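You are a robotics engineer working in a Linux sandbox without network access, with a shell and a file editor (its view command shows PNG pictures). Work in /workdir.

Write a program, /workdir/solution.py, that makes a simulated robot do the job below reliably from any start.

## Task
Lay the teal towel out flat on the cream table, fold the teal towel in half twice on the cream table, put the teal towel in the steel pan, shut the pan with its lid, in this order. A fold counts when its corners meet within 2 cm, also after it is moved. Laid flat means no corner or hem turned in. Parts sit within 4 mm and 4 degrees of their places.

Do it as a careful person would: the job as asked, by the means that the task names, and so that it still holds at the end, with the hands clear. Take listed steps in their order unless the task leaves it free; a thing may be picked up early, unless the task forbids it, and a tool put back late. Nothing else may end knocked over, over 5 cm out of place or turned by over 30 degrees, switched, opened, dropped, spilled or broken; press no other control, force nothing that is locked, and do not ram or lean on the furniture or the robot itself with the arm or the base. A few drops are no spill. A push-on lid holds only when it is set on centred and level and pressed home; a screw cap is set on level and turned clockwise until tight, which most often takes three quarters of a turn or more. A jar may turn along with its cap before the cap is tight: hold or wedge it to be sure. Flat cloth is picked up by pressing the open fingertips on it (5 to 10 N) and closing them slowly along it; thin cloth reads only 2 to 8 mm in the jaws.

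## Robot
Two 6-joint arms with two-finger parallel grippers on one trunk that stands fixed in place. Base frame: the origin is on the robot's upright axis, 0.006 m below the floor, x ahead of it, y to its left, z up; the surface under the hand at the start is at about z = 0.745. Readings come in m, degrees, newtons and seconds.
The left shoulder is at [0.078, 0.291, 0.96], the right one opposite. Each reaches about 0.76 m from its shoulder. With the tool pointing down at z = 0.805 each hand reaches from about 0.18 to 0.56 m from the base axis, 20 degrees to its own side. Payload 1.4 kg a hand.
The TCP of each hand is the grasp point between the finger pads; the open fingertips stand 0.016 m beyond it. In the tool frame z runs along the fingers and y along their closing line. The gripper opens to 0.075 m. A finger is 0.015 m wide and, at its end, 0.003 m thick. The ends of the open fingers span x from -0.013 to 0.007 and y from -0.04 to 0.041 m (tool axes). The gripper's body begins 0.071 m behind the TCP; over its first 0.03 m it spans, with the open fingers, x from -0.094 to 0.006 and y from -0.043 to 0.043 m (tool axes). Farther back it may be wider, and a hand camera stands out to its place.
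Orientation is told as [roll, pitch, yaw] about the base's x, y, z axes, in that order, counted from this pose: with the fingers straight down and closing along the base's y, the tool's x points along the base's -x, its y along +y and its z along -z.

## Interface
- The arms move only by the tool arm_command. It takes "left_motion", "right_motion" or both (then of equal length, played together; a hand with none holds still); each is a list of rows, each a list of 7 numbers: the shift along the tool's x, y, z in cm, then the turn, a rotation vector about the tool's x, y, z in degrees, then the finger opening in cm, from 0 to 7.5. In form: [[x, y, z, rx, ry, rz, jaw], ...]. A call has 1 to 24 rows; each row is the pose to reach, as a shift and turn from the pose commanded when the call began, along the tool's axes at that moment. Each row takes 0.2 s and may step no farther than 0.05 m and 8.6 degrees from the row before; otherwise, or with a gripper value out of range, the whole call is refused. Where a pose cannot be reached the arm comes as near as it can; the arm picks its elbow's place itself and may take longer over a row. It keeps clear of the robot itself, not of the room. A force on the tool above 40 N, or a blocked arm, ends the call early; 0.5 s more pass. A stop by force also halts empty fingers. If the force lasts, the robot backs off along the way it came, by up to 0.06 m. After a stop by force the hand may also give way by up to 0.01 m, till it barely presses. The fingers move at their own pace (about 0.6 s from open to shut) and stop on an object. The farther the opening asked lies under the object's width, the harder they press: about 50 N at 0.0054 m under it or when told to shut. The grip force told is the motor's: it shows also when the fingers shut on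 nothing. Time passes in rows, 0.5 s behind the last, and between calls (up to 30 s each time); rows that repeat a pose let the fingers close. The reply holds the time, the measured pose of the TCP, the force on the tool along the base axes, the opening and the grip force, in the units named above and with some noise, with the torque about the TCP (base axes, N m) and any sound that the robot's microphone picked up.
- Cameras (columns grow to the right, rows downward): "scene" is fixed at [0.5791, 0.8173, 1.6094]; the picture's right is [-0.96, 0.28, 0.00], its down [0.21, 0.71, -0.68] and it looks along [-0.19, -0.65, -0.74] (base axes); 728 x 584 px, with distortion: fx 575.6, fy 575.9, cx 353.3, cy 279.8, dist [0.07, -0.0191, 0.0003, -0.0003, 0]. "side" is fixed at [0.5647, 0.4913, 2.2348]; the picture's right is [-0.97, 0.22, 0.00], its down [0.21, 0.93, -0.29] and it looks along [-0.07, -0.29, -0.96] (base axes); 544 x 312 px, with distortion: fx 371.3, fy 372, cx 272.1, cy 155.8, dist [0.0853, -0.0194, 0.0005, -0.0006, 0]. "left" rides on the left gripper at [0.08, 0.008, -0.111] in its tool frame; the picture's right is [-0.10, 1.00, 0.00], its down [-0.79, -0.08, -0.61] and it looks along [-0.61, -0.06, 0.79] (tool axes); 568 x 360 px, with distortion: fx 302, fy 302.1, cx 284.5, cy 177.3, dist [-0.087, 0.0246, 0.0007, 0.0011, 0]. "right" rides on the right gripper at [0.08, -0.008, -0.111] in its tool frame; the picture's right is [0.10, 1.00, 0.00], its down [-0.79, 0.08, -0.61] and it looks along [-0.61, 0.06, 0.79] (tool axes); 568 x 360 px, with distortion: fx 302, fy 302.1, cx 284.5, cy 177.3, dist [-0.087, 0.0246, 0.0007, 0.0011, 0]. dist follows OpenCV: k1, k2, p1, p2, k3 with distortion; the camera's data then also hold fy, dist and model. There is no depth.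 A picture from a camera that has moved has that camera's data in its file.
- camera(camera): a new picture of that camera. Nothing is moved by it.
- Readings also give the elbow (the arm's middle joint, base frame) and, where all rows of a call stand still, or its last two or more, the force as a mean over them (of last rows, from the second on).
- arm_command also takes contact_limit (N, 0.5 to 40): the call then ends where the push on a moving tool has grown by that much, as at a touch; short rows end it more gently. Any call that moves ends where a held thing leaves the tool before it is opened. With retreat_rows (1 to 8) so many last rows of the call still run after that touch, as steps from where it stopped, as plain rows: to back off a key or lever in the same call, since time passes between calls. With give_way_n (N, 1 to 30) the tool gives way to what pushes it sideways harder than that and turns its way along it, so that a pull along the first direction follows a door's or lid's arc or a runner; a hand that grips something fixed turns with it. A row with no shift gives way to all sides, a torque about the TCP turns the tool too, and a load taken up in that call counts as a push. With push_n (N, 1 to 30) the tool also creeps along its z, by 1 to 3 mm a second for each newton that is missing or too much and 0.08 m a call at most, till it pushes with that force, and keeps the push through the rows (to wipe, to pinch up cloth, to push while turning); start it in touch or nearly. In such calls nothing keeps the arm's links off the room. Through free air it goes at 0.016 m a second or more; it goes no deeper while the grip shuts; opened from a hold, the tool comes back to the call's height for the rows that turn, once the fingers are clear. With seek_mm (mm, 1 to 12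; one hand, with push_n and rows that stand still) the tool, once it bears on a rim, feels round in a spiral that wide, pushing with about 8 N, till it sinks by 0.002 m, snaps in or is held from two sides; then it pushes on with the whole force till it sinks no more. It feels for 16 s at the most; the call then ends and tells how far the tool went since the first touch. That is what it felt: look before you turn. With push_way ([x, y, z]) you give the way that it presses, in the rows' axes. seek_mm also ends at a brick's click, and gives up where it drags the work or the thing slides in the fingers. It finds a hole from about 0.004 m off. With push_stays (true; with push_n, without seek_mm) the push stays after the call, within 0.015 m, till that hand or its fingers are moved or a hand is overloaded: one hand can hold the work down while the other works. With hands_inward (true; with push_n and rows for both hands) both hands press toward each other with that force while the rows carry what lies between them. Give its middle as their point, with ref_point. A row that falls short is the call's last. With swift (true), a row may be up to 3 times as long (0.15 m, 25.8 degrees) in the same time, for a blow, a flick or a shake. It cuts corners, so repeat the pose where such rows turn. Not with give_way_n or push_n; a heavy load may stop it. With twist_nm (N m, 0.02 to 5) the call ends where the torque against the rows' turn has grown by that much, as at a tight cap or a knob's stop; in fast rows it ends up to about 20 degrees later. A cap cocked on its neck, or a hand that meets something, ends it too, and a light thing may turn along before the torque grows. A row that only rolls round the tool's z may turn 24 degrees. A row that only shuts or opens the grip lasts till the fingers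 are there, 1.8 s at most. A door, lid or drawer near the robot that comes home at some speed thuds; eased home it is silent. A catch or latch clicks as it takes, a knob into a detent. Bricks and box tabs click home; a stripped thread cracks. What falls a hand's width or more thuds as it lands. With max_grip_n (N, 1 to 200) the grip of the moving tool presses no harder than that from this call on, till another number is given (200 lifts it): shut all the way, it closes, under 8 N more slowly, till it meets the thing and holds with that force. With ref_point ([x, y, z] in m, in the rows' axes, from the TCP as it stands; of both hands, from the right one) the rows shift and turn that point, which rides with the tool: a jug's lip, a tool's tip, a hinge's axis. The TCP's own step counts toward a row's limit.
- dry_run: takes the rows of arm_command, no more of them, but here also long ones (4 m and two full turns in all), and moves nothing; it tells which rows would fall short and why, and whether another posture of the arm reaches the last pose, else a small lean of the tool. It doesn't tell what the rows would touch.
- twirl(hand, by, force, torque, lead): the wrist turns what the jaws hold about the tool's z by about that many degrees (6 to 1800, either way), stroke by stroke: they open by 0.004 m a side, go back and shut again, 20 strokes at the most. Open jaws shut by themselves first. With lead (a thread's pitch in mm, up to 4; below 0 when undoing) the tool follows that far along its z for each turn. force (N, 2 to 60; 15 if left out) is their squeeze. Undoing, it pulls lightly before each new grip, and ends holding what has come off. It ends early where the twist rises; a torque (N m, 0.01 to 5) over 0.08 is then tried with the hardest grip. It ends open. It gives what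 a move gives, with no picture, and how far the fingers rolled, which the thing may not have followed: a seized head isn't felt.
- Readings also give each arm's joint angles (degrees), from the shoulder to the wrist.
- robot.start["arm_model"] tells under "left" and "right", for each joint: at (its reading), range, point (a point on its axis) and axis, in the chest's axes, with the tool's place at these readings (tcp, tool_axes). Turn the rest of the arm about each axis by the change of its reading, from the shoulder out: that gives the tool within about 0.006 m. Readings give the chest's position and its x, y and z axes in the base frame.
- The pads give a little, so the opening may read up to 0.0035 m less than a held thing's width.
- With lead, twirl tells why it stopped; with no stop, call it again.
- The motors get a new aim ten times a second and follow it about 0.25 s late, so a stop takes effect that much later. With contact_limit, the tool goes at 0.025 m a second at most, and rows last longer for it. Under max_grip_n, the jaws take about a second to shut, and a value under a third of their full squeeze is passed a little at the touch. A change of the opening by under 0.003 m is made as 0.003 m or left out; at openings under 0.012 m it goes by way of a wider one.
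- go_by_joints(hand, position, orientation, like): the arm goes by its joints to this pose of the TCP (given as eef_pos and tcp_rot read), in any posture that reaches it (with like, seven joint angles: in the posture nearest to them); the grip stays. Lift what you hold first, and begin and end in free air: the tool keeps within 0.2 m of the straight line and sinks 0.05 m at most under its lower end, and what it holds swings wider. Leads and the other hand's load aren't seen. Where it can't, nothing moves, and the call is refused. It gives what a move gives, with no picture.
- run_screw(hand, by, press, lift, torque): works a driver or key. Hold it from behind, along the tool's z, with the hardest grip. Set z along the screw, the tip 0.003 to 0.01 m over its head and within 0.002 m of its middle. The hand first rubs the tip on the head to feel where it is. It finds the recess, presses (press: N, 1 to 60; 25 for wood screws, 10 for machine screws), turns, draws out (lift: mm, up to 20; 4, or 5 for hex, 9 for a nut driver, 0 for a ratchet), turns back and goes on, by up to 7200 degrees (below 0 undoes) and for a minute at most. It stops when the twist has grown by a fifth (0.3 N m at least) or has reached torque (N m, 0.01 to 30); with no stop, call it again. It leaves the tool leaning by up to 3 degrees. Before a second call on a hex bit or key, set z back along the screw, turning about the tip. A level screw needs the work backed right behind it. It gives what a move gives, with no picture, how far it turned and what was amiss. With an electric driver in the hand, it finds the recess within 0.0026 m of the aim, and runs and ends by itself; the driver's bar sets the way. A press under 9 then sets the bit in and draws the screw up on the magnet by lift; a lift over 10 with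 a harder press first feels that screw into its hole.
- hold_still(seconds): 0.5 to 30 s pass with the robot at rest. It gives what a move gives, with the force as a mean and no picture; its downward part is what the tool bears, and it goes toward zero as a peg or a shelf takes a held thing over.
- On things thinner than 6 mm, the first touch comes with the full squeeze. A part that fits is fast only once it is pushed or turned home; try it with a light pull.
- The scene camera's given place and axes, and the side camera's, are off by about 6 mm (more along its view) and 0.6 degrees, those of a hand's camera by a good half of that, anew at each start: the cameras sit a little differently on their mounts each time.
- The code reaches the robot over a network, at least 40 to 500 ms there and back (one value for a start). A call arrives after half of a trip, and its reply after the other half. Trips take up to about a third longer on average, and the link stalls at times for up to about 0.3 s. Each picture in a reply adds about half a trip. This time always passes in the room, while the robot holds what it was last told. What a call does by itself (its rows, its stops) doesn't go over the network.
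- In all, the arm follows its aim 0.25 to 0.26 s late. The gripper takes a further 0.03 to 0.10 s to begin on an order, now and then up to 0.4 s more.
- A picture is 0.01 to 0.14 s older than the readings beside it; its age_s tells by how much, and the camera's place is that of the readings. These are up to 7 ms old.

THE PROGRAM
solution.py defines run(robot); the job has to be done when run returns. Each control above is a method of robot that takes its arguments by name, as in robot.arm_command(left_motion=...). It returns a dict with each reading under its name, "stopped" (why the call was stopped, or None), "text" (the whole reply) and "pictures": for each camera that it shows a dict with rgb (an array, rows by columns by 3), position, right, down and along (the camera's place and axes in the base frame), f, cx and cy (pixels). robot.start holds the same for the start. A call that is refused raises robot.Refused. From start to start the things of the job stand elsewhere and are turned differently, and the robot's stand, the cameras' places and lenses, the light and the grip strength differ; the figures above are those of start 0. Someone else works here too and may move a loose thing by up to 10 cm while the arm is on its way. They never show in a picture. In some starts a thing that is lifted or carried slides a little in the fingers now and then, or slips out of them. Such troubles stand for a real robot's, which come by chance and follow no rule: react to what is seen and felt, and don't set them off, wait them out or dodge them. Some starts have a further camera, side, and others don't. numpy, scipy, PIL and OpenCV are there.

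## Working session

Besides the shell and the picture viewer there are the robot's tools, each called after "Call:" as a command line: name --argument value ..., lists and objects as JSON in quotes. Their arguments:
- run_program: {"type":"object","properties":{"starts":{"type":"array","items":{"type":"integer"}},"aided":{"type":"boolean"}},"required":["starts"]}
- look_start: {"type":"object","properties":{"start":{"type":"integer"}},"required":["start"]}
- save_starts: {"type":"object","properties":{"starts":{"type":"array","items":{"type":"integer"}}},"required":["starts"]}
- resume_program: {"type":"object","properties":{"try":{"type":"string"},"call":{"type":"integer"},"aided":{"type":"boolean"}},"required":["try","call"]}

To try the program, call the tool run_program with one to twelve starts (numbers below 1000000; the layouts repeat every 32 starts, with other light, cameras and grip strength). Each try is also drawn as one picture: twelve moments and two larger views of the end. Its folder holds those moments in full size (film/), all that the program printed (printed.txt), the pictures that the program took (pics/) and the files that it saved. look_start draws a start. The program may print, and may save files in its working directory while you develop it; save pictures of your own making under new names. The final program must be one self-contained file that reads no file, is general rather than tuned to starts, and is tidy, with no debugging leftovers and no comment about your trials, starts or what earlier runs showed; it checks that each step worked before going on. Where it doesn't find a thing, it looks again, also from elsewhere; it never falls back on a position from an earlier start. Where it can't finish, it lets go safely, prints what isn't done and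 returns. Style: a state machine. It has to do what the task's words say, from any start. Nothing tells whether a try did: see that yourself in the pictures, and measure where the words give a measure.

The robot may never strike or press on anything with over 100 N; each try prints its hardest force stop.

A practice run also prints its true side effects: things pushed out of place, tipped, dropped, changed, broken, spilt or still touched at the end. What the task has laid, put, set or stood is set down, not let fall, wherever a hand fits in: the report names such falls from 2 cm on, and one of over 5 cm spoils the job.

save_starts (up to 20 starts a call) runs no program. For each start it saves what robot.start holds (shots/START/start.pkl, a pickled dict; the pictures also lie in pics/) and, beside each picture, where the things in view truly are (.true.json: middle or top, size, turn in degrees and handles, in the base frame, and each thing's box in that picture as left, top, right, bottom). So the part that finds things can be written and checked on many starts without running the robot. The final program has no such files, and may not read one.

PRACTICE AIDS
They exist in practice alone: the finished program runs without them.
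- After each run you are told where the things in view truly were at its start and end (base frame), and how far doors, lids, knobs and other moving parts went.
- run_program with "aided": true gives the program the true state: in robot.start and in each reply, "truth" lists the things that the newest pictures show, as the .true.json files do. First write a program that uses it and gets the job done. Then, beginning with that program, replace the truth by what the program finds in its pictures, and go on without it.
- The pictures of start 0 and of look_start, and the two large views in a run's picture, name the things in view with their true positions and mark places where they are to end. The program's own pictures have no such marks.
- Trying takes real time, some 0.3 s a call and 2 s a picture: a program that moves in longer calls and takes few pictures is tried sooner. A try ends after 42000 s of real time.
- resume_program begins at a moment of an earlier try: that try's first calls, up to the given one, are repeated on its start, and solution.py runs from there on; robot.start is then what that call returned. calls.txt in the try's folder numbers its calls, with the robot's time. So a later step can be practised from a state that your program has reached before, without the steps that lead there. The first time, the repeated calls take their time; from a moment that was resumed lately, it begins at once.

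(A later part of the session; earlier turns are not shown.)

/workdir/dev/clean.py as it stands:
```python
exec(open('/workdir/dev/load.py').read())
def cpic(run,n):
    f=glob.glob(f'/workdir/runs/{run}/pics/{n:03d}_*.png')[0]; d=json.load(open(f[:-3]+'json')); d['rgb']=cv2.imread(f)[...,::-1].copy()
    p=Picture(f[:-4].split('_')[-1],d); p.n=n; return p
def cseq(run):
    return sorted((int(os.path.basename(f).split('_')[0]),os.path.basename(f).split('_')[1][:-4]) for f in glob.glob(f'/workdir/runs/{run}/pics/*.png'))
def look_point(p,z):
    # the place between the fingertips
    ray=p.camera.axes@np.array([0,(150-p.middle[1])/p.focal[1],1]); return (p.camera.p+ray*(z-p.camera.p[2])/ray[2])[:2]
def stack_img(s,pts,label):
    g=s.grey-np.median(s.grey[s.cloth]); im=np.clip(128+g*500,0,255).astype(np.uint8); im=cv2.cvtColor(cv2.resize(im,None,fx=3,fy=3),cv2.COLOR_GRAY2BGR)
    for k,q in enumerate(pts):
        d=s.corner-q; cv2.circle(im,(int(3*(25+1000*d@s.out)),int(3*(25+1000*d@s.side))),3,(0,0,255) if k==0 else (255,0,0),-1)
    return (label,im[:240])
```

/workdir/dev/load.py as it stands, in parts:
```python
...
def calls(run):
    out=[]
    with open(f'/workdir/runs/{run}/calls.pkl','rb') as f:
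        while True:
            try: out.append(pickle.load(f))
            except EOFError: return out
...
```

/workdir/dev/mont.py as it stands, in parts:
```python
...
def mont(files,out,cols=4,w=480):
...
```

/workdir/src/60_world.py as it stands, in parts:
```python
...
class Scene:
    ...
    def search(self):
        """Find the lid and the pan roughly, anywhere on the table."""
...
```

View /workdir/dev/t.png

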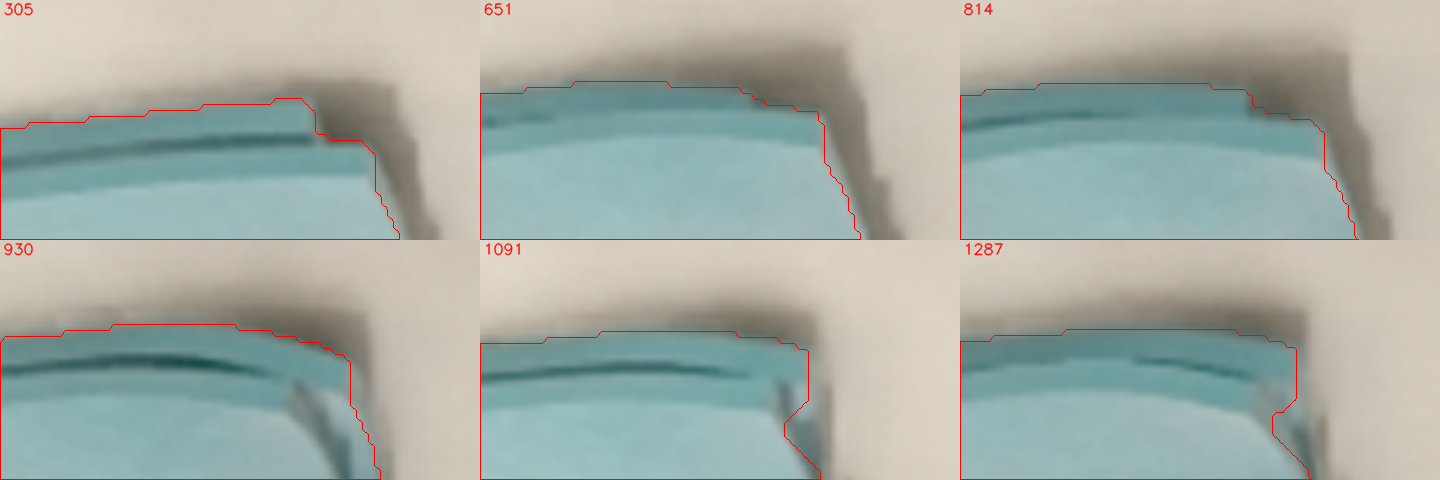

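```bash
cd /workdir; cat dev/tally.py; cat dev/t128.py; for r in $(seq 98 123); do r=$(printf %03d $r); n=$(ls -d runs/${r}_* 2>/dev/null | wc -l); f=$(cat runs/${r}_*/log.txt 2>/dev/null | grep -c FOLD_ONCE); p=$(ls runs/${r}_*/calls.pkl 2>/dev/null | wc -l); echo -n "$r:$n/$f/$p  "; done; df -h /workdir | tail -1
```

```text
import sys,glob,re,collections
V=collections.Counter();N=collections.defaultdict(collections.Counter)
for r in sys.argv[1:]:
  for d in glob.glob(f'/workdir/runs/{r}_start*'):
    cur=None;why=None
    for l in open(d+'/log.txt'):
        m=re.match(r'\d+ t\d+ (\w+)',l);f=re.match(r'[A-Z_]+: (.*)',l)
        if f: why=f[1][-28:]
        if m and m[1] not in('INSPECT',) and not(m[1]=='RECOVER' and not why):
            if cur and cur!='RECOVER': N[cur][why or m[1]]+=1
            cur=m[1];why=None
for k,v in N.items(): print(k,sum(v.values()),'|',', '.join(f'{n} {w}' for w,n in v.most_common()))
import re,glob,sys
import numpy as np
rows=[]
for k in sys.argv[1:]:
  for f in sorted(glob.glob(f'runs/{k}_*/log.txt')):
    tab=sh=None
    for l in open(f):
        m=re.match(r'(\d+) t\d+ (\w+)',l)
        if m: st=m.group(2)
        m=re.search(r'shape .* size (\[.*?\]) w (\[.*?\]) l (\[.*?\])',l)
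        if m: sh=[eval(g) for g in m.groups()]
        m=re.search(r'(\d+) stack (\d+)n(\d+)l([-\d]+)c\d+ true (\d+) (.*)',l)
        if m:
            d=np.array(eval(m.group(6)));ov=d[:,0].max()-min(d[:2,0].mean(),d[2:,0].mean())
            if st=='CHECK_FOLD': tab=f"table {m.group(2)} l{m.group(4)} true {m.group(5)} ov {ov:.0f} size {sh[0][0]} w {sh[1]}"
            else: rows.append((ov,f"{f.split('/')[1].replace('start','')}:{m.group(1)} pan {m.group(2)} n{m.group(3)} true {m.group(5)} ov {ov:.0f} size {sh[0]} w {sh[1]} | {tab}"))
for r in sorted(rows): print(r[1])
098:12/24/12  099:12/31/12  100:1/0/1  101:1/0/1  102:1/0/1  103:1/0/1  104:1/0/1  105:1/0/1  106:1/0/1  107:1/0/1  108:1/0/1  109:1/0/1  110:12/20/12  111:1/0/1  112:1/0/1  113:12/19/12  114:1/0/1  115:12/19/12  116:0/0/0  117:0/0/0  118:12/22/12  119:12/24/12  120:12/35/12  121:12/0/12  122:7/0/7  123:7/0/7  /dev/vda        252G   32G   50G  39% /
```

```bash
cd /workdir; python3 dev/tally.py 110 113 115 118 119 120; cat > dev/t132.py <<'E'
# per start: the chain of true results
import re,glob,sys
import numpy as np
for k in sys.argv[1:]:
  for f in sorted(glob.glob(f'runs/{k}_*/log.txt')):
    out=[];
    for l in open(f):
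        m=re.match(r'(\d+) t\d+ (\w+)',l)
        if m:
            st=m.group(2)
            if st=='FOLD_ONCE': out.append('\n     ')
            if st=='UNFOLD': out.append('UNF')
        m=re.search(r'pair (\d+) (\w+) (\[.*\])',l)
        if m: d=eval(m[3]); out.append(f'p{m[1]}/{m[2]}={d[1][0]-d[0][0]:+d}')
        m=re.search(r'fold2 (\w)\w+ (-?\d+) (-?\d+) .* open ([\d.]+)',l)
        if m: out.append(f'{m[1]}{m[2]},{m[3]} o{1000*float(m[4]):.1f}')
        m=re.search(r'took 2 ([\d.]+)',l)
        if m: out.append(f't{1000*float(m[1]):.1f}')
        m=re.search(r'(\d+) stack (\d+)n(\d+)l([-\d]+)c\d+ true (\d+) (.*)',l)
        if m:
            d=np.array(eval(m.group(6)));u=d[2:].mean(0)
            out.append(f"{st[6]}{m[2]}={m[5]}({u[0]:+.0f},{u[1]:+.0f})")
    if out.count('\n     ')>1: print(f.split('/')[1].replace('start',''),*out)
E
python3 dev/t132.py 118 119 120
```

```text
CALIBRATE 114 | 70 CLEAR_SITE, 44 n arm was held up on its way
CLEAR_SITE 362 | 145 GRAB, 139 CLEAR_SITE, 37 SMOOTH, 24  was held up on its way down, 11 g slipped out of the fingers, 3 ingers missed the lid's knob, 1 n arm was held up on its way, 1 FOLD_ONCE, 1 TAKE_HEM
GRAB 216 | 204 TAKE_TAIL, 6  isn't where it was expected, 4 the towel wasn't seen, 2  didn't get hold of a corner
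TAKE_TAIL 489 | 278 STRETCH, 192 TAKE_TAIL, 8 g slipped out of the fingers, 7 of the towel is out of reach, 3  isn't where it was expected, 1  didn't get hold of a corner
STRETCH 278 | 168 TAKE_FLAP, 95 HAND_OVER, 8 get hold of opposite corners, 5 g slipped out of the fingers, 2 the towel slipped
TAKE_FLAP 168 | 160 LAY_OUT, 4  isn't where it was expected, 3 of the towel is out of reach, 1 a place is out of reach
LAY_OUT 234 | 93 FOLD_ONCE, 78 SMOOTH, 27 TAKE_HEM, 15 g slipped out of the fingers, 11 GRAB, 7 hands don't hold a long side, 2 n arm was held up on its way, 1 the towel slipped
FOLD_ONCE 130 | 121 FOLD_AGAIN, 3 a place is out of reach, 3 GRAB, 2  isn't where it was expected, 1 of the towel is out of reach
FOLD_AGAIN 116 | 81 CHECK_FOLD, 17 GRAB, 15 UNFOLD, 2 dn't get hold of both layers, 1 uch or too little of the end
CHECK_FOLD 180 | 111 STOW, 53 TIDY, 16 GRAB
STOW 111 | 55 CHECK_PAN, 50 DRAG_NEAR, 6 idn't get hold of all layers
DRAG_NEAR 49 | 41 CHECK_FOLD, 6 lded towel lies out of reach, 2 GRAB
TIDY 65 | 52 CHECK_FOLD, 10 CHECK_PAN, 3 GRAB
HAND_OVER 95 | 93 TAKE_TAIL, 2 n arm was held up on its way
SMOOTH 115 | 39 FOLD_ONCE, 38 of the towel is out of reach, 37 TAKE_HEM, 1 GRAB
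TAKE_HEM 65 | 61 LAY_OUT, 2 n arm was held up on its way, 1  hand didn't reach its place, 1 of the towel is out of reach
UNFOLD 16 | 16 LAY_OUT
CHECK_PAN 52 | 21 FETCH_LID, 18 GRAB, 13 TIDY
FETCH_LID 142 | 78 FETCH_LID, 27 SHUT_PAN, 21 the lid wasn't found, 7  lid or the pan wasn't found, 5  was held up on its way down, 2 ingers missed the lid's knob, 2 g slipped out of the fingers
SHUT_PAN 27 | 17 CHECK_LID, 2 ingers missed the lid's knob, 2  lid or the pan wasn't found, 2 d slipped out of the fingers, 1 g slipped out of the fingers, 1 the lid has been moved, 1 lid didn't sink into the pan, 1 FETCH_LID
FREE_LID 49 | 44 FETCH_LID, 3 an arm was held up, 1 g slipped out of the fingers, 1 ingers missed the lid's knob
118_205 
      
      p2/None=+14 t4.7 p1/1=+1 l0,-20 o4.7 F23=23(-1,-4) 
      p15/None=-17 UNF
118_88 
      p14/3=-13 UNF 
      p2/2=-4 t3.9 p7/9=+7 l6,-25 o3.6 F19=19(-5,-2) F19=18(-4,-1) P13=13(-6,+7)
118_91 
      p8/0=-11 t4.2 p10/1=-13 l0,-40 o4.1 F16=16(+2,-2) F16=16(+1,-2) P22=23(+10,-8) 
      p15/3=-14 UNF 
      p13/11=+12 t4.2 p1/7=+5 l0,-40 o2.7 F13=191(-8,-88) F3=191(-9,-90)
118_92 
      p15/1=-16 UNF 
      p14/1=-13 UNF 
      p22/1=-24 UNF 
      p16/2=-18 UNF
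118_93 
      p1/1=-2 t4.1 p2/2=-4 l0,-40 o2.5 
      p2/10=+10 t4.2 p4/None=-5 l0,-40 o4.1
118_94 
      p11/1=-12 t4.4 t4.6 p2/None=+8 l0,-35 o4.6 F19=23(+12,-3) F17=23(+12,-2) 
      p9/1=-10 t4.4 p7/None=-12 l0,-35 o4.1 F18=17(+0,+2) F17=18(-0,+2) P9=13(-2,+4)
118_95 
      p11/8=+8 t4.1 p3/11=+7 l0,-25 o4.1 F17=12(+2,+0) F12=14(+2,-0) 
      p5/3=-5 t4.3 t4.3 t4.3 p13/0=-15 l0,-25 o4.3 F21=18(+3,+1) 
      p6/2=-4 t4.3 p2/8=+9 l0,-25 o4.3 F15=16(+6,+0) F13=17(+6,-0)
119_100 
      p1/3=+2 t4.4 p5/10=+5 l0,-40 o4.1 F12=11(-4,-2) 
      p3/0=-4 t3.9 p5/4=-6 l0,-40 o3.9
119_101 
      p2/3=-1 t3.5 t2.7 t3.9 p2/22=+9 l12,-25 o3.5 F24=23(-3,-0) 
      p2/1=+2 t3.5 t4.3 p5/37=+7 l6,-20 o4.3 F37=13(-4,-4) 
      p9/1=-9 t3.9 p2/12=+17 l12,-25 o3.5 F21=37(+24,-8)
119_85 
      
      
     
119_89 
      p11/None=+11 t4.2 p1/16=+13 l0,-40 o4.2 F17=18(+6,-3) 
      p7/None=+5 t4.2 p5/3=-7 l0,-40 o4.2 F11=11(+2,-4) F11=10(+2,-4) 
      p2/None=+4 t4.2 p9/9=+8 l0,-40 o4.2 F14=14(-0,-4)
119_98 
      p0/8=+9 t4.0 p5/None=+4 l0,-40 o4.0 F16=14(-6,+0) F16=14(-6,-0) P26=28(-12,-4) 
      p9/7=-6 t4.1 p1/None=-1 l0,-40 o4.0 F15=13(+7,-8) F15=13(+6,-6) P15=15(+6,-2)
119_99 
      p1/2=+2 t4.3 p4/0=-3 l0,-40 o2.7 
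      p3/4=+4 t4.3 p2/1=-4 l0,-40 o4.3 F15=14(-2,-6) F13=11(-2,-4) P7=14(+8,-4)
120_102 
      p9/0=-9 t4.3 p3/9=+10 l0,-30 o4.3 F20=19(+8,-2) 
      p1/5=+5 t4.1 p2/2=+0 l0,-30 o2.7 
      p9/7=+6 t4.3 p2/1=+1 l0,-30 o4.3 F15=16(-1,-2) F14=15(-1,-2) P6=16(-6,+8)
120_103 
      p2/4=+3 t4.0 p2/9=+6 l6,-20 o2.8 
      p11/9=+8 t2.6 t2.8 t4.1 p3/9=+8 l12,-15 o4.0 F33=23(+6,+4)
120_104 
      p3/6=+6 t4.1 p2/3=+3 l0,-35 o4.1 F20=19(-3,-6) 
      p5/8=+5 t4.1 p4/2=-6 l0,-35 o4.1 F15=15(-4,-6) F12=12(-4,-4) 
      p1/1=+1 t4.1 p3/5=+3 l0,-35 o4.1 F19=19(-2,-2) F16=15(-2,-1)
120_105 
      
      p1/1=+0 t4.2 p1/4=+0 r0,-40 o4.2 F11=14(+2,-9) P19=22(+8,-9)
120_106 
      p9/21=-9 UNF 
      p10/0=-11 t4.2 p2/10=+8 l0,-30 o4.2 F19=19(+2,-2) F21=18(+2,-1)
120_107 
      
      
      p0/2=+1 t3.5 t3.7 t2.7 p1/5=+3 t3.0 t3.0 t3.0 UNF 
      p1/15=+8 UNF 
      p1/12=+5 t4.0 t4.0 p3/8=+8 l6,-10 o2.7
120_213 
      p3/None=+1 t3.8 p2/2=+2 r20,-40 o2.6 
      p1/None=-1 t3.8 p5/1=-5 r20,-40 o3.8 
      p18/None=-17 UNF 
      p21/None=-21 UNF 
      p3/None=+1 t3.8 p7/7=-8 r20,-40 o2.6 
      p8/None=+7 t3.8 p6/0=-10 r20,-40 o2.6
120_73 
      p2/1=+0 t4.6 p5/4=+2 r0,-40 o4.6 F16=14(+4,-8) 
      p0/1=-2 t4.6 p2/7=+3 r0,-40 o4.3 F12=15(-2,-9) P17=22(-10,-12)
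120_85 
      p10/None=-12 t3.9 p20/1=-22 r20,-40 o3.9 F25=25(-11,-1) 
      p1/None=+3 t3.7 p8/7=+7 r20,-40 o2.5 
      p4/None=+4 t4.1 p3/3=+2 r20,-40 o3.7 F20=14(+0,+2) 
      p12/None=-10 t3.5 t4.6 p10/4=-11 r20,-40 o4.4
120_89 
      p4/None=+2 t4.2 p2/2=+1 l0,-40 o3.9 F11=13(+4,-3) F11=13(+4,-2) 
      p1/None=+2 t4.2 p16/1=-17 l0,-40 o2.5 
     
```

```bash
cd /workdir; cat dev/t121.py; cat dev/t112.py; python3 dev/t128.py 098 099 110 113 115 118 119 120 | sed 's/size.*| table/|/; s/ size.*//' | sort -k3 -n | awk '{printf "%s; ", $0} NR%2==0{print ""}'
```

```text
import re,glob,sys
import numpy as np
rows={'CHECK_PAN':[],'CHECK_FOLD':[]}
for k in sys.argv[1:]:
  for f in sorted(glob.glob(f'runs/{k}_*/log.txt')):
    for l in open(f):
        m=re.match(r'(\d+) t\d+ (\w+)',l)
        if m: st=m.group(2)
        m=re.search(r'(\d+) stack (\d+)n(\d+)l([-\d]+)c\d+ true (\d+) (.*)',l)
        if m and st in rows: rows[st].append((max(int(m.group(2)),int(m.group(3)) if m.group(4)=='-' else int(m.group(4))),int(m.group(5)),f.split('/')[1].replace('start','')+':'+m.group(1),m.group(6)))
for st,R in rows.items():
    print(st,len(R));R.sort()
    for v in sorted({r[0] for r in R}): print(' ',v,[r[1] for r in R if r[0]==v])
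for r in rows['CHECK_PAN']+rows['CHECK_FOLD']:
    if abs(r[1]-r[0])>=4: print(r)
exec(open('/workdir/dev/load.py').read())
for a in sys.argv[1:]:
    run,rg=a.replace('_','_start').split(':');C=calls(run);print(run)
    for part in rg.split(','):
        lo,hi=map(int,(part.split('-')*2)[:2])
        for n in range(lo,hi+1):
            r=C[n][2]
            if 'left_eef_pos' not in r: continue
            hs=[h for h in HANDS if h+'_motion' in C[n][1]] or HANDS
            t=r['text'].split('\n')[0]
            print(n,*[f"{h[0]} {(np.array(r[h+'_eef_pos'])*1e3).round().astype(int)} {np.round(r[h+'_tcp_rot']).astype(int)} F{np.round(r[h+'_wrist_force']).astype(int)} q{np.round(r[h+'_joint angles']).astype(int)} o{r[h+'_opening']*1e3:.0f}" for h in hs],t[:260] if r['stopped'] or 'reach' in t else '')
110_62:668 pan 4 n2 true 198 ov 30 | 13 l8 true 14 ov 6; 110_63:828 pan 4 n2 true 237 ov 26 | 9 l6 true 169 ov 20; 
110_56:677 pan 5 n10 true 40 ov 12 | 9 l8 true 14 ov 10; 120_102:1065 pan 6 n3 true 16 ov 6 | 14 l6 true 15 ov 5; 
110_57:424 pan 7 n4 true 224 ov 31 | 16 l13 true 23 ov 10; 110_59:330 pan 7 n3 true 17 ov 10 | 10 l5 true 13 ov 8; 
110_62:699 pan 7 n2 true 203 ov 30 | 13 l8 true 14 ov 6; 119_99:787 pan 7 n2 true 14 ov 8 | 13 l1 true 11 ov 4; 
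115_86:916 pan 8 n1 true 26 ov 18 | 12 l12 true 19 ov 10; 098_33:316 pan 9 n6 true 8 ov 4 | 14 l9 true 12 ov 4; 
110_56:648 pan 9 n1 true 18 ov 5 | 9 l8 true 14 ov 10; 118_94:725 pan 9 n3 true 13 ov 2 | 17 l2 true 18 ov 6; 
118_90:428 pan 10 n1 true 13 ov 2 | 13 l4 true 11 ov 4; 110_58:455 pan 11 n5 true 262 ov 32 | 15 l8 true 17 ov 6; 
120_205:334 pan 12 n1 true 25 ov 14 | 12 l13 true 18 ov 11; 115_83:430 pan 13 n6 true 12 ov 4 | 12 l5 true 13 ov 2; 
118_88:646 pan 13 n5 true 13 ov 8 | 19 l9 true 18 ov 7; 119_95:310 pan 13 n1 true 17 ov 7 | 16 l10 true 18 ov 6; 
110_59:357 pan 14 n6 true 17 ov 4 | 10 l5 true 13 ov 8; 115_82:682 pan 14 n3 true 13 ov 9 | 10 l1 true 12 ov 4; 
098_41:362 pan 15 n1 true 14 ov 6 | 15 l6 true 14 ov 6; 119_212:398 pan 15 n0 true 16 ov 4 | 10 l7 true 13 ov 3; 
119_98:853 pan 15 n0 true 15 ov 12 | 15 l9 true 13 ov 11; 110_64:344 pan 16 n7 true 12 ov 7 | 14 l9 true 14 ov 12; 
120_108:428 pan 17 n5 true 16 ov 6 | 16 l12 true 16 ov 7; 120_73:690 pan 17 n0 true 22 ov 11 | 12 l2 true 15 ov 4; 
110_43:386 pan 18 n0 true 14 ov 6 | 17 l6 true 18 ov 3; 110_43:698 pan 18 n24 true 34 ov 21 | 11 l2 true 14 ov 3; 
110_57:396 pan 18 n1 true 210 ov 27 | 16 l13 true 23 ov 10; 115_80:438 pan 18 n3 true 18 ov 5 | 13 l6 true 15 ov 4; 
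115_84:836 pan 18 n2 true 15 ov 6 | 18 l7 true 19 ov 9; 115_87:889 pan 18 n6 true 17 ov 6 | 14 l12 true 16 ov 10; 
118_73:334 pan 18 n2 true 18 ov 6 | 15 l15 true 14 ov 8; 119_96:648 pan 18 n13 true 17 ov 10 | 14 l4 true 17 ov 11; 
119_97:374 pan 18 n4 true 18 ov 8 | 18 l7 true 16 ov 9; 099_50:310 pan 19 n2 true 17 ov 3 | 9 l2 true 15 ov 4; 
110_64:316 pan 19 n0 true 16 ov 10 | 14 l9 true 14 ov 12; 120_105:894 pan 19 n3 true 22 ov 9 | 11 l0 true 14 ov 5; 
113_66:613 pan 20 n0 true 17 ov 7 | 16 l0 true 16 ov 2; 113_77:336 pan 20 n10 true 21 ov 10 | 16 l7 true 16 ov 6; 
110_56:321 pan 21 n15 true 26 ov 12 | 18 l8 true 20 ov 10; 113_70:410 pan 22 n4 true 14 ov 8 | 13 l7 true 15 ov 12; 
118_91:326 pan 22 n12 true 23 ov 10 | 16 l4 true 16 ov 7; 110_63:317 pan 23 n1 true 226 ov 36 | 14 l9 true 16 ov 4; 
113_65:537 pan 25 n0 true 17 ov 12 | 16 l13 true 15 ov 10; 110_56:350 pan 26 n16 true 33 ov 14 | 18 l8 true 20 ov 10; 
110_63:346 pan 26 n20 true 231 ov 28 | 14 l9 true 16 ov 4; 113_66:311 pan 26 n13 true 18 ov 9 | 16 l14 true 15 ov 8; 
113_76:697 pan 26 n15 true 23 ov 14 | 15 l4 true 15 ov 2; 119_98:422 pan 26 n7 true 28 ov 13 | 16 l8 true 14 ov 8; 
113_75:676 pan 27 n0 true 12 ov 4 | 18 l8 true 18 ov 6; 098_40:639 pan 28 n16 true 35 ov 14 | 16 l5 true 15 ov 4; 
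110_43:726 pan 29 n25 true 34 ov 20 | 11 l2 true 14 ov 3; 110_63:373 pan 29 n20 true 237 ov 18 | 14 l9 true 16 ov 4; 
113_75:410 pan 29 n13 true 16 ov 7 | 18 l4 true 14 ov 9; 110_56:378 pan 30 n18 true 42 ov 27 | 18 l8 true 20 ov 10; 
115_81:443 pan 32 n1 true 32 ov 19 | 15 l4 true 18 ov 11; 115_82:325 pan 34 n18 true 29 ov 20 | 6 l- true 18 ov 10; 
```

```bash
cd /workdir; cat > dev/t133.py <<'E'
# per-start repeatability of the true offsets
import re,glob,sys,collections
import numpy as np
D=collections.defaultdict(list);U=collections.defaultdict(list);LO=collections.defaultdict(list)
for k in sys.argv[1:]:
  for f in sorted(glob.glob(f'runs/{k}_*/log.txt')):
    s=f.split('/')[1];prev=st=None;fresh=False
    for l in open(f):
        m=re.match(r'(\d+) t\d+ (\w+)',l)
        if m: prev,st=st,m.group(2)
        m=re.search(r'shape .* yaw (-?\d+) .*\| gaps (\[.*?\]) (\[.*?\]) at (.*)',l)
        if m and prev=='FOLD_ONCE':
            a=np.radians(int(m[1]));at=np.array(eval(m[4]))
            for g,p in zip((m[2],m[3]),at): D[s,int(p[1]>at[:,1].mean())].append(np.array(eval(g))[:2]@[np.cos(a),np.sin(a)])
        m=re.search(r'fold2 (\w)\w+ (-?\d+) (-?\d+) .* open ([\d.]+)',l)
        if m: fresh=True;LO[s].append(float(m[4])<.0031)
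        m=re.search(r'(\d+) stack (\d+)n(\d+)l([-\d]+)c\d+ true (\d+) (.*)',l)
        if m and fresh and int(m[5])<45:
            d=np.array(eval(m.group(6)));u=d[2:].mean(0);fresh=False
            U[s,0].append(u[0]);U[s,1].append(u[1])
def rep(name,G):
    al=np.concatenate(G);P=np.array([(g[i],g[i+1]) for g in G for i in range(len(g)-1)])
    print(name,f'n {len(al)} mean {al.mean():.1f} sd {al.std():.1f} pairs {len(P)} corr {np.corrcoef(P.T)[0,1]:.2f}')
for e in (0,1): rep(f'fold1 end {e}',[np.clip(v,-22,22) for (s,k),v in D.items() if k==e])
for e in (0,1): rep(f'fold2 axis {e}',[np.clip(v,-15,15) for (s,k),v in U.items() if k==e])
rep('loss',[np.array(v,float)*100 for v in LO.values()])
P=np.array([(a,b) for (s,k),v in D.items() if k for a,b in zip(v,D[s,0])]);print('left-right',np.corrcoef(np.clip(P,-22,22).T)[0,1])
E
python3 dev/t133.py 090 091 092 093 094 095 096 097 098 099 110 113 115 118 119 120; python3 dev/t133.py 113 115 118 119 120; grep -h -A7 "took 2" runs/120_start213/log.txt | cut -c1-170 | head -50
```

```text
fold1 end 0 n 177 mean 1.6 sd 7.5 pairs 89 corr 0.08
fold1 end 1 n 177 mean -0.1 sd 7.4 pairs 89 corr 0.15
fold2 axis 0 n 93 mean 0.4 sd 4.8 pairs 27 corr 0.04
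fold2 axis 1 n 93 mean -3.1 sd 4.9 pairs 27 corr 0.41
loss n 124 mean 12.9 sd 33.5 pairs 50 corr -0.04
left-right 0.0675633855795956
fold1 end 0 n 106 mean 1.0 sd 7.6 pairs 53 corr 0.16
fold1 end 1 n 106 mean -0.1 sd 8.1 pairs 53 corr 0.16
fold2 axis 0 n 66 mean 0.4 sd 4.8 pairs 21 corr -0.02
fold2 axis 1 n 66 mean -3.5 sd 4.3 pairs 21 corr 0.56
loss n 90 mean 17.8 sd 38.2 pairs 38 corr -0.11
left-right 0.09761341460591215
     368 took 2 0.0038 True
     368 held2 o3.8 [[25, 10, -12], [32, 4, -9]]
     375 pair 2 2 [[-2, 2], [0, 4]]
     378 fold2 right 20 -40 [415, -87] shift [1, 0] open 0.0026
     379 held2 o2.6 [[27, 19, -25], [33, -8, -7]]
381 t657 INSPECT 
     387 shape [374, -201] yaw 16 area 0.035 size [150, 255] w [135, 143] l [210, 251] ang [110, 98, 109, 105] rag 13 | GAP 37 [[6, -4, 2], [-13, 20, 6], [7, -2, 9], [-2,
387 t666 GRAB 
--
     701 took 2 0.0038 True
     701 held2 o3.8 [[27, 15, -13], [33, -5, -7]]
     708 pair 5 1 [[1, 4], [-4, 3]]
     711 fold2 right 20 -40 [413, -101] shift [0, -6] open 0.0038
     712 held2 o3.8 [[32, 6, -9], [27, -14, -8]]
714 t1222 INSPECT 
     718 shape [374, -209] yaw 17 area 0.034 size [164, 231] w [152, 147] l [208, 205] ang [127, 107, 114, 103] rag 18 | GAP 26 [[13, -1, 2], [8, -2, 8], [-12, 7, 11], [-
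718 t1227 GRAB 
--
     1047 took 2 0.0038 True
     1047 held2 o3.8 [[33, 20, -19], [38, 7, -17]]
     1054 pair 7 7 [[3, 1], [-5, 7]]
     1057 fold2 right 20 -40 [409, -84] shift [4, -6] open 0.0026
     1058 held2 o2.6 [[94, 98, -153], [38, -8, -21]]
1060 t1833 INSPECT 
     1066 shape [412, -203] yaw 14 area 0.043 size [230, 270] w [133, 141] l [218, 267] ang [125, 94, 119, 103] rag 89 | open 0.34 [[529, -190, 2], [417, -82, 4], [408, -
1066 t1842 GRAB 
--
     1268 took 2 0.0038 True
     1268 held2 o3.8 [[21, 21, -17], [34, 2, -7]]
     1275 pair 6 0 [[3, 3], [-7, 6]]
     1278 fold2 right 20 -40 [417, -91] shift [2, -6] open 0.0026
     1279 held2 o2.6 [[12, 163, -130], [36, -5, -2]]
1281 t2222 INSPECT 
     1287 shape [381, -213] yaw 15 area 0.036 size [151, 271] w [128, 141] l [222, 269] ang [110, 97, 115, 99] rag 19 | open 0.29 [[474, -267, 37], [425, -86, 3], [416, -
1287 stop at grab
```

```bash
cd /workdir; cat >> dev/clean.py <<'E'
def ctimes(run):
    # picture number -> time, by counting the camera calls
    T=[float(l.split()[1]) for l in open(f'/workdir/runs/{run}/calls.txt') if l.split()[3]=='camera']
    S=[s for s in cseq(run) if s[0]>0]
    assert len(S)==len(T),(len(S),len(T))
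    return [(n,c,t) for (n,c),t in zip(S,T)]
def cprints(run): return [(float(m[1]),m[2],m[3]) for m in re.finditer(r'(\d+) s, (\w+): (.*)',open(f'/workdir/runs/{run}/printed.txt').read())]
E
cat > dev/t134.py <<'E'
exec(open('/workdir/dev/clean.py').read())
run=sys.argv[1];S=ctimes(run);L=[]
for t,st,msg in cprints(run):
    if 'within' in msg:
        P=[s for s in S if s[2]<=t+.5][-4:]
        for n,c,_ in (P[0],P[2],P[3]):
            p=cpic(run,n);L.append((f'{t:.0f} {st[6]} {msg[-5:-3]} #{n}{c[0]}',p.rgb[90:220,204:364,::-1]))
mont(L,'dev/t.png',9,175)
E
python3 dev/t134.py 124_start2008
```

```text
(no output)
```

View /workdir/dev/t.png

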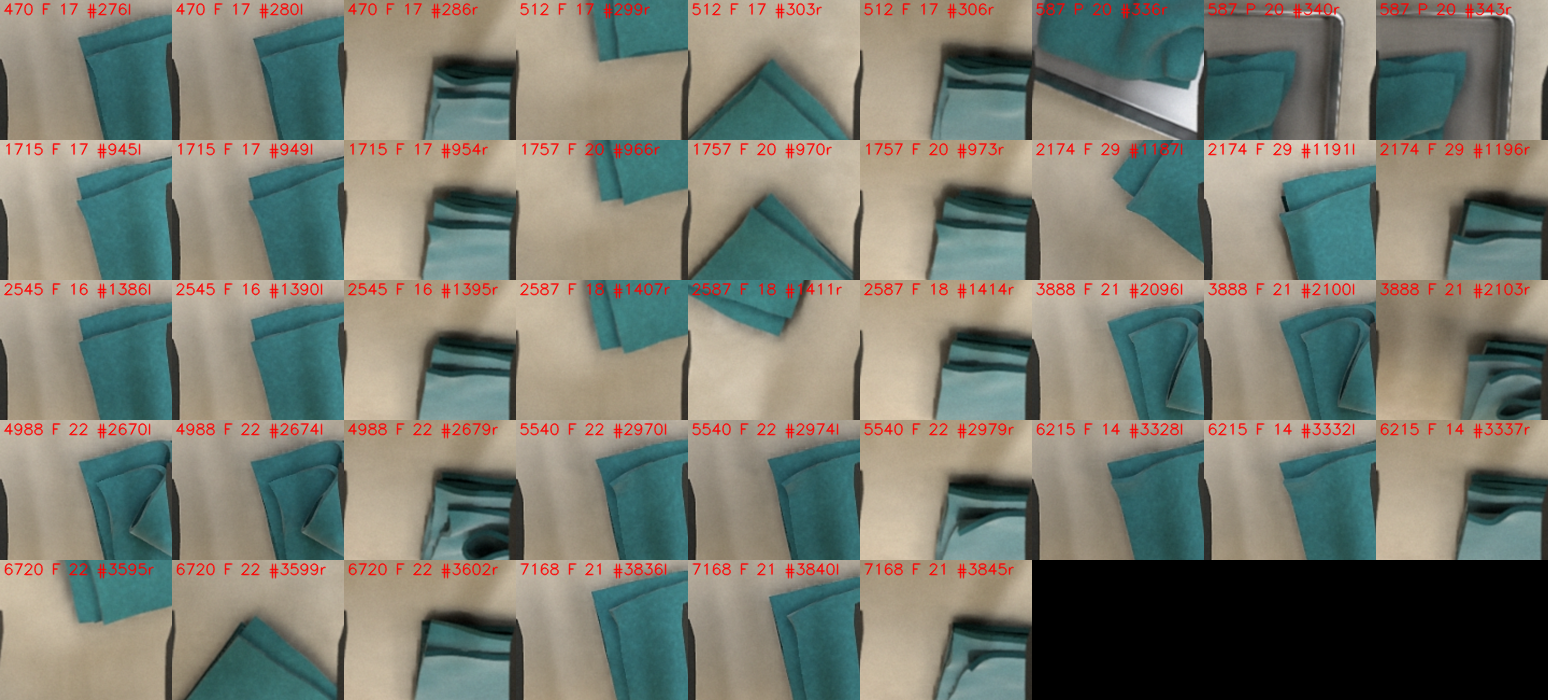

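```bash
cd /workdir; for r in 098 099 110 113 115 118 119 120; do f=$(ls runs/${r}_*/solution.py | head -1); echo $r $(grep -h "min(opening" $f | cut -c1-150); done; cat > dev/t135.py <<'E'
import re,glob,sys,collections
import numpy as np
np.set_printoptions(precision=2,suppress=True,linewidth=200)
R=[];PAN=[]
for k in sys.argv[1:]:
  for f in sorted(glob.glob(f'runs/{k}_*/log.txt')):
    s=f.split('/')[1];fresh=None;H=[];last=None
    for l in open(f):
        m=re.match(r'(\d+) t\d+ (\w+)',l)
        if m: st=m[2]
        m=re.search(r'held2 o([\d.]+) (\[.*\])',l)
        if m: H.append(np.array(eval(m[2])))
        m=re.search(r'fold2 (\w)\w+ (-?\d+) (-?\d+) (\[.*?\]) shift (\[.*?\]) open ([\d.]+)',l)
        if m: fresh=[m[1]=='r',int(m[2]),int(m[3])+40,1000*float(m[6])-4.1,eval(m[5])[0]]
        m=re.search(r'(\d+) stack (\d+)n(\d+)l([-\d]+)c\d+ true (\d+) (.*)',l)
        if m and int(m[5])<45:
            d=np.array(eval(m.group(6)));u=d[2:].mean(0)
            if fresh: R.append([*u,*fresh,H[-1][:,2].mean()]);fresh=None
            if st=='CHECK_PAN' and last is not None: PAN.append(np.r_[last.ravel(),d.ravel()]);last=None
            elif st=='CHECK_FOLD': last=d
R=np.array(R,float);print(len(R),R.mean(0),R.std(0))
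for a in (0,1):
    X=np.c_[np.ones(len(R)),R[:,2:7]];y=np.clip(R[:,a],-15,12);c=np.linalg.lstsq(X,y,rcond=None)[0];r=y-X@c
    print('axis',a,'1,right,lean,tilt,open,shift',c,'se',np.sqrt(np.diag(np.linalg.inv(X.T@X)))*r.std(),'sd',y.std(),r.std())
PAN=np.array(PAN,float);print(len(PAN));print(PAN.mean(0).reshape(2,8));print(PAN.std(0).reshape(2,8));print((PAN[:,8:]-PAN[:,:8]).std(0))
print([round(np.polyfit(PAN[:,i],PAN[:,8+i],1)[0],2) for i in range(8)])
E
python3 dev/t135.py 098 099 110 113 115 118 119 120;python3 dev/t135.py 113 115 118 119 120
```

```text
098
099
110
113
115
118 return corner + self.end NOTES.md __pycache__ dev pics runs shots solution.py src start0 leftward(out) NOTES.md __pycache__ dev pics runs shots solution.py src start0 self.HELD_FROM_CORNER + out NOTES.md __pycache__ dev pics runs shots solution.py src start0 (9 NOTES.md __pycache__ dev pics runs shots solution.py src start0 (min(opening, 0.005) - 0.0037) - 0.03 NOTES.md __pycache__ dev pics runs shots solution.py src start0 self.lean)
119 return corner + self.end NOTES.md __pycache__ dev pics runs shots solution.py src start0 leftward(out) NOTES.md __pycache__ dev pics runs shots solution.py src start0 self.HELD_FROM_CORNER + out NOTES.md __pycache__ dev pics runs shots solution.py src start0 (9 NOTES.md __pycache__ dev pics runs shots solution.py src start0 (min(opening, 0.005) - 0.0037) - 0.03 NOTES.md __pycache__ dev pics runs shots solution.py src start0 self.lean)
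120 return corner + self.end NOTES.md __pycache__ dev pics runs shots solution.py src start0 leftward(out) NOTES.md __pycache__ dev pics runs shots solution.py src start0 self.HELD_FROM_CORNER + out NOTES.md __pycache__ dev pics runs shots solution.py src start0 (9 NOTES.md __pycache__ dev pics runs shots solution.py src start0 (min(opening, 0.005) - 0.0037) - 0.03 NOTES.md __pycache__ dev pics runs shots solution.py src start0 self.lean)
66 [ 0.53 -3.53  0.21  1.88  6.97 -0.05  2.26  6.46] [5.29 4.31 0.41 4.54 7.53 0.32 2.36 5.2 ]
axis 0 1,right,lean,tilt,open,shift [-0.01  0.31 -0.11  0.11  2.58 -0.05] se [1.03 1.68 0.16 0.08 2.06 0.24] sd 4.663664914162317 4.497516209690055
axis 1 1,right,lean,tilt,open,shift [-4.72 -0.17  0.31 -0.03  3.73  0.45] se [0.91 1.48 0.14 0.07 1.82 0.21] sd 4.307216273811283 3.9680802529368915
43
[[-0.47 -0.86  0.44  0.84  0.63  4.26 -1.91 -7.19]
 [ 0.67 -1.12 -0.67  1.12  0.74  5.26 -2.86 -4.  ]]
[[2.98 1.91 2.99 1.88 5.89 5.6  5.64 4.57]
 [4.17 3.67 4.17 3.67 7.77 6.7  7.78 9.25]]
[4.35 3.27 4.36 3.27 6.42 6.09 6.29 7.4 ]
[np.float64(0.42), np.float64(0.88), np.float64(0.41), np.float64(0.89), np.float64(0.77), np.float64(0.62), np.float64(0.83), np.float64(1.24)]
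66 [ 0.53 -3.53  0.21  1.88  6.97 -0.05  2.26  6.46] [5.29 4.31 0.41 4.54 7.53 0.32 2.36 5.2 ]
axis 0 1,right,lean,tilt,open,shift [-0.01  0.31 -0.11  0.11  2.58 -0.05] se [1.03 1.68 0.16 0.08 2.06 0.24] sd 4.663664914162317 4.497516209690055
axis 1 1,right,lean,tilt,open,shift [-4.72 -0.17  0.31 -0.03  3.73  0.45] se [0.91 1.48 0.14 0.07 1.82 0.21] sd 4.307216273811283 3.9680802529368915
33
[[-0.61 -0.94  0.58  0.91  0.36  3.91 -2.58 -8.15]
 [ 0.   -0.88  0.    0.88  1.55  3.48 -2.64 -6.73]]
[[2.98 1.86 3.01 1.82 6.02 4.73 5.54 4.52]
 [3.75 3.49 3.75 3.49 8.14 5.64 8.42 7.8 ]]
[4.31 3.15 4.31 3.16 6.2  4.24 6.32 6.49]
[np.float64(0.25), np.float64(0.82), np.float64(0.25), np.float64(0.83), np.float64(0.88), np.float64(0.81), np.float64(1.0), np.float64(0.96)]
```

```bash
cd /workdir; cat > dev/t136.py <<'E'
exec(open('/workdir/dev/clean.py').read())
run=sys.argv[1];L=[]
for n in map(int,sys.argv[2:]):
    p=cpic(run,n);L.append((f'#{n}',(255*(p.rgb[125:205,270:370,::-1]/255)**.55).astype(np.uint8)))
mont(L,'dev/t.png',4,360)
E
python3 dev/t136.py 124_start2008 286 954 1196 1395 2979 3337 3602 3845
```

```text
(no output)
```

View /workdir/dev/t.png

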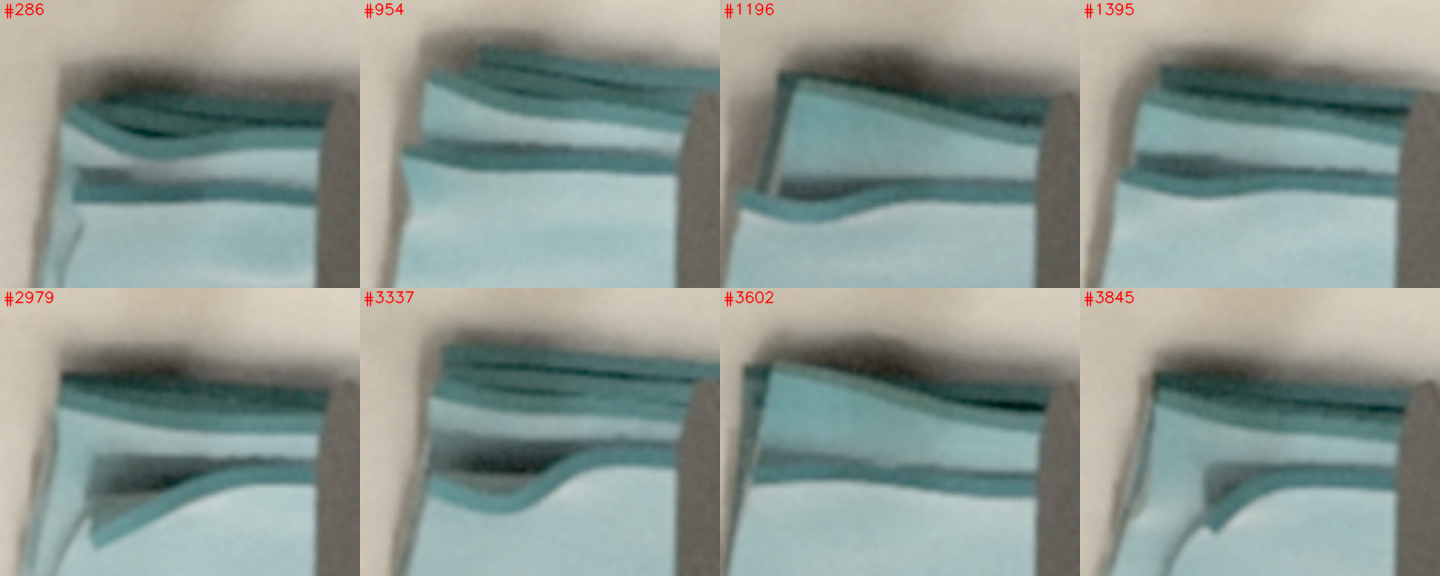

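```bash
cd /workdir; cat > dev/t137.py <<'E'
import re,glob,sys,collections,pickle
import numpy as np
np.set_printoptions(precision=2,suppress=True,linewidth=200)
R=[]
for k in sys.argv[1:]:
  for f in sorted(glob.glob(f'runs/{k}_*/log.txt')):
    s=f.split('/')[1];fresh=None;g=None;st=None;cur=None
    for l in open(f):
        m=re.match(r'(\d+) t\d+ (\w+)',l)
        if m:
            st=m[2]
            if st in('GRAB','TIDY'): cur=None
        m=re.search(r'shape .* yaw (-?\d+) .*\| gaps (\[.*?\]) (\[.*?\]) at (.*)',l)
        if m:
            a=np.radians(int(m[1]));at=np.array(eval(m[4]));A=np.array([[np.cos(a),-np.sin(a)],[np.sin(a),np.cos(a)]])
            g={('l' if p[1]>at[:,1].mean() else 'r'):np.array(eval(x))[:2]@A for x,p in zip((m[2],m[3]),at)}
        m=re.search(r'fold2 (\w)\w+ (-?\d+) (-?\d+) .*open ([\d.]+)',l)
        if m and g:
            h=m[1];sg=np.array([1,1 if h=='l' else -1]);cur=dict(run=s,hand=h,m=g[h]*sg,f=g['r' if h=='l' else 'l']*sg,open=1000*float(m[4]));R.append(cur);g=None
        m=re.search(r'(\d+) stack (\d+)n(\d+)l([-\d]+)c\d+ true (\d+) (.*)',l)
        if m and cur is not None: cur.setdefault(st[6],np.array(eval(m[6])))
pickle.dump(R,open('dev/folds.pkl','wb'))
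def reg(name,y,X):
    X=np.c_[np.ones(len(y)),X];c=np.linalg.lstsq(X,y,rcond=None)[0];r=y-X@c
    print(name,len(y),c,'se',np.sqrt(np.diag(np.linalg.inv(X.T@X)))*r.std(),f'sd {y.std():.1f} -> {r.std():.1f}')
def gap(d): return np.linalg.norm(d[:,None]-d,axis=-1).max()
X=np.array([[r['m'][0],r['f'][0]] for r in R])
reg('along at moving end',np.array([r['m'][1] for r in R]),X);reg('along at fixed end',np.array([r['f'][1] for r in R]),X)
reg('loss',np.array([100.*(r['open']<3.1) for r in R]),X)
for key in 'FP':
    G=[r for r in R if key in r and gap(r[key])<45];X=np.array([[r['m'][0],r['f'][0]] for r in G])
    reg(key+' 3-4 along',np.array([r[key][2,1]-r[key][3,1] for r in G]),X)
    reg(key+' 3-4 across',np.array([r[key][2,0]-r[key][3,0] for r in G]),X)
    reg(key+' 2-1 along',np.array([r[key][1,1]-r[key][0,1] for r in G]),X)
    reg(key+' 2-1 across',np.array([r[key][1,0]-r[key][0,0] for r in G]),X)
    reg(key+' mean across',np.array([r[key][2:,0].mean() for r in G]),X)
    reg(key+' mean along',np.array([r[key][2:,1].mean() for r in G]),X)
    reg(key+' gap',np.array([gap(r[key]) for r in G]),X)
for r in sorted(R,key=lambda r:r['f'][0]-r['m'][0]):
    print(f"{r['m'][0]:+.0f},{r['f'][0]:+.0f}:"+('L' if r['open']<3.1 else '')+'/'.join(f"{gap(r[k]):.0f}" for k in 'FP' if k in r),end='  ')
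E
python3 dev/t137.py 098 099 110 113 115 118 119 120
```

```text
along at moving end 124 [-0.25 -0.2   0.26] se [0.27 0.04 0.03] sd 3.7 -> 2.9
along at fixed end 124 [-0.76 -0.22  0.22] se [0.29 0.05 0.04] sd 3.8 -> 3.1
loss 124 [13.61  0.49 -0.76] se [3.06 0.49 0.38] sd 33.5 -> 32.9
F 3-4 along 93 [12.84 -0.11  0.08] se [0.74 0.11 0.09] sd 6.9 -> 6.8
F 3-4 across 93 [ 2.43  0.9  -0.08] se [0.48 0.07 0.06] sd 7.2 -> 4.4
F 2-1 along 93 [ 0.73  0.18 -0.22] se [0.31 0.05 0.04] sd 3.5 -> 2.9
F 2-1 across 93 [0.55 0.11 0.85] se [0.38 0.06 0.05] sd 7.3 -> 3.5
F mean across 93 [ 0.1  -0.23  0.24] se [0.51 0.08 0.06] sd 5.2 -> 4.7
F mean along 93 [-2.62  0.06 -0.18] se [0.55 0.08 0.07] sd 5.2 -> 5.0
F gap 93 [17.76 -0.27  0.1 ] se [0.57 0.09 0.07] sd 5.5 -> 5.2
P 3-4 along 26 [ 8.93 -0.22  0.44] se [1.08 0.18 0.17] sd 6.1 -> 5.4
P 3-4 across 26 [ 3.87  0.4  -0.11] se [0.87 0.14 0.13] sd 5.0 -> 4.4
P 2-1 along 26 [ 0.49  0.55 -0.06] se [1.47 0.24 0.23] sd 8.1 -> 7.3
P 2-1 across 26 [-0.92 -0.14  0.28] se [1.43 0.24 0.22] sd 7.4 -> 7.2
P mean across 26 [ 0.19 -0.02  0.04] se [1.37 0.23 0.21] sd 6.9 -> 6.9
P mean along 26 [ 0.27  0.3  -0.46] se [1.29 0.21 0.2 ] sd 7.1 -> 6.5
P gap 26 [17.54  0.24 -0.18] se [1.06 0.18 0.16] sd 5.5 -> 5.3
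+9,-14:23  +8,-12:L  +3,-17:L  +9,-8:18/35  +9,-7:17  +10,-6:  -12,-28:25  +6,-9:L  +9,-6:  +1,-13:13  +9,-5:16  +5,-7:17  +14,+2:23  +9,-3:L  +7,-5:20/18  +0,-11:  +1,-11:L  +5,-6:16  +5,-6:13  -3,-14:12/17  -5,-15:19  +7,-3:12/13  +0,-9:19  +10,+1:16  +4,-5:13/13  +9,+1:15/14  +12,+5:L191  +3,-4:  +5,-2:12  +9,+3:16/198  +5,-1:L  +7,+1:17/16  -1,-6:  +2,-3:  +9,+4:14/28  +2,-3:L  +7,+2:14/23  +7,+3:16/262  -11,-14:16/23  +7,+4:10/8  -4,-7:  -6,-9:17/13  +6,+3:19  +4,+1:14  -0,-3:29  +7,+5:17  -2,-4:L  +0,-2:21  +7,+5:  +7,+5:19/16  +2,-0:13  -10,-12:L  +0,-2:14/16  +5,+3:13  +8,+7:22  +9,+8:15  +2,+1:L  -10,-11:18/13  -7,-8:20  +8,+8:18  +7,+7:  +8,+8:12  +6,+7:18  +8,+9:13/18  +2,+3:15  +1,+2:18  +0,+1:14/22  +11,+12:19  +3,+5:18/25  +2,+4:169/236  +4,+7:15  +2,+5:11  +3,+6:L  +5,+8:L  -0,+3:14  +4,+8:14/16  +3,+8:L  +1,+6:19  +3,+8:18/18  +4,+9:13  -10,-5:16/17  -5,+1:14  -4,+2:22  -1,+5:22  +2,+8:15  +5,+11:18  -2,+4:15/21  +2,+8:12  +5,+12:19  -3,+4:18  +4,+11:13  -1,+6:  +0,+8:  +1,+9:  -1,+7:23  -1,+7:19  -2,+7:  -2,+7:19  -7,+2:40  -3,+7:L  -4,+6:18/12  +0,+10:20  -3,+7:13/16  -5,+6:17  -6,+5:9  -2,+9:25/210  -5,+6:19  -4,+7:19/13  -6,+5:15/19  -4,+8:20  -4,+8:16  -8,+4:17  -10,+3:17  -4,+9:L  -7,+6:18  -4,+9:15/226  -3,+12:50  -4,+11:22  -4,+11:43  -6,+10:24  -9,+9:19  -11,+8:19  -12,+8:24  -9,+17:37  
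```

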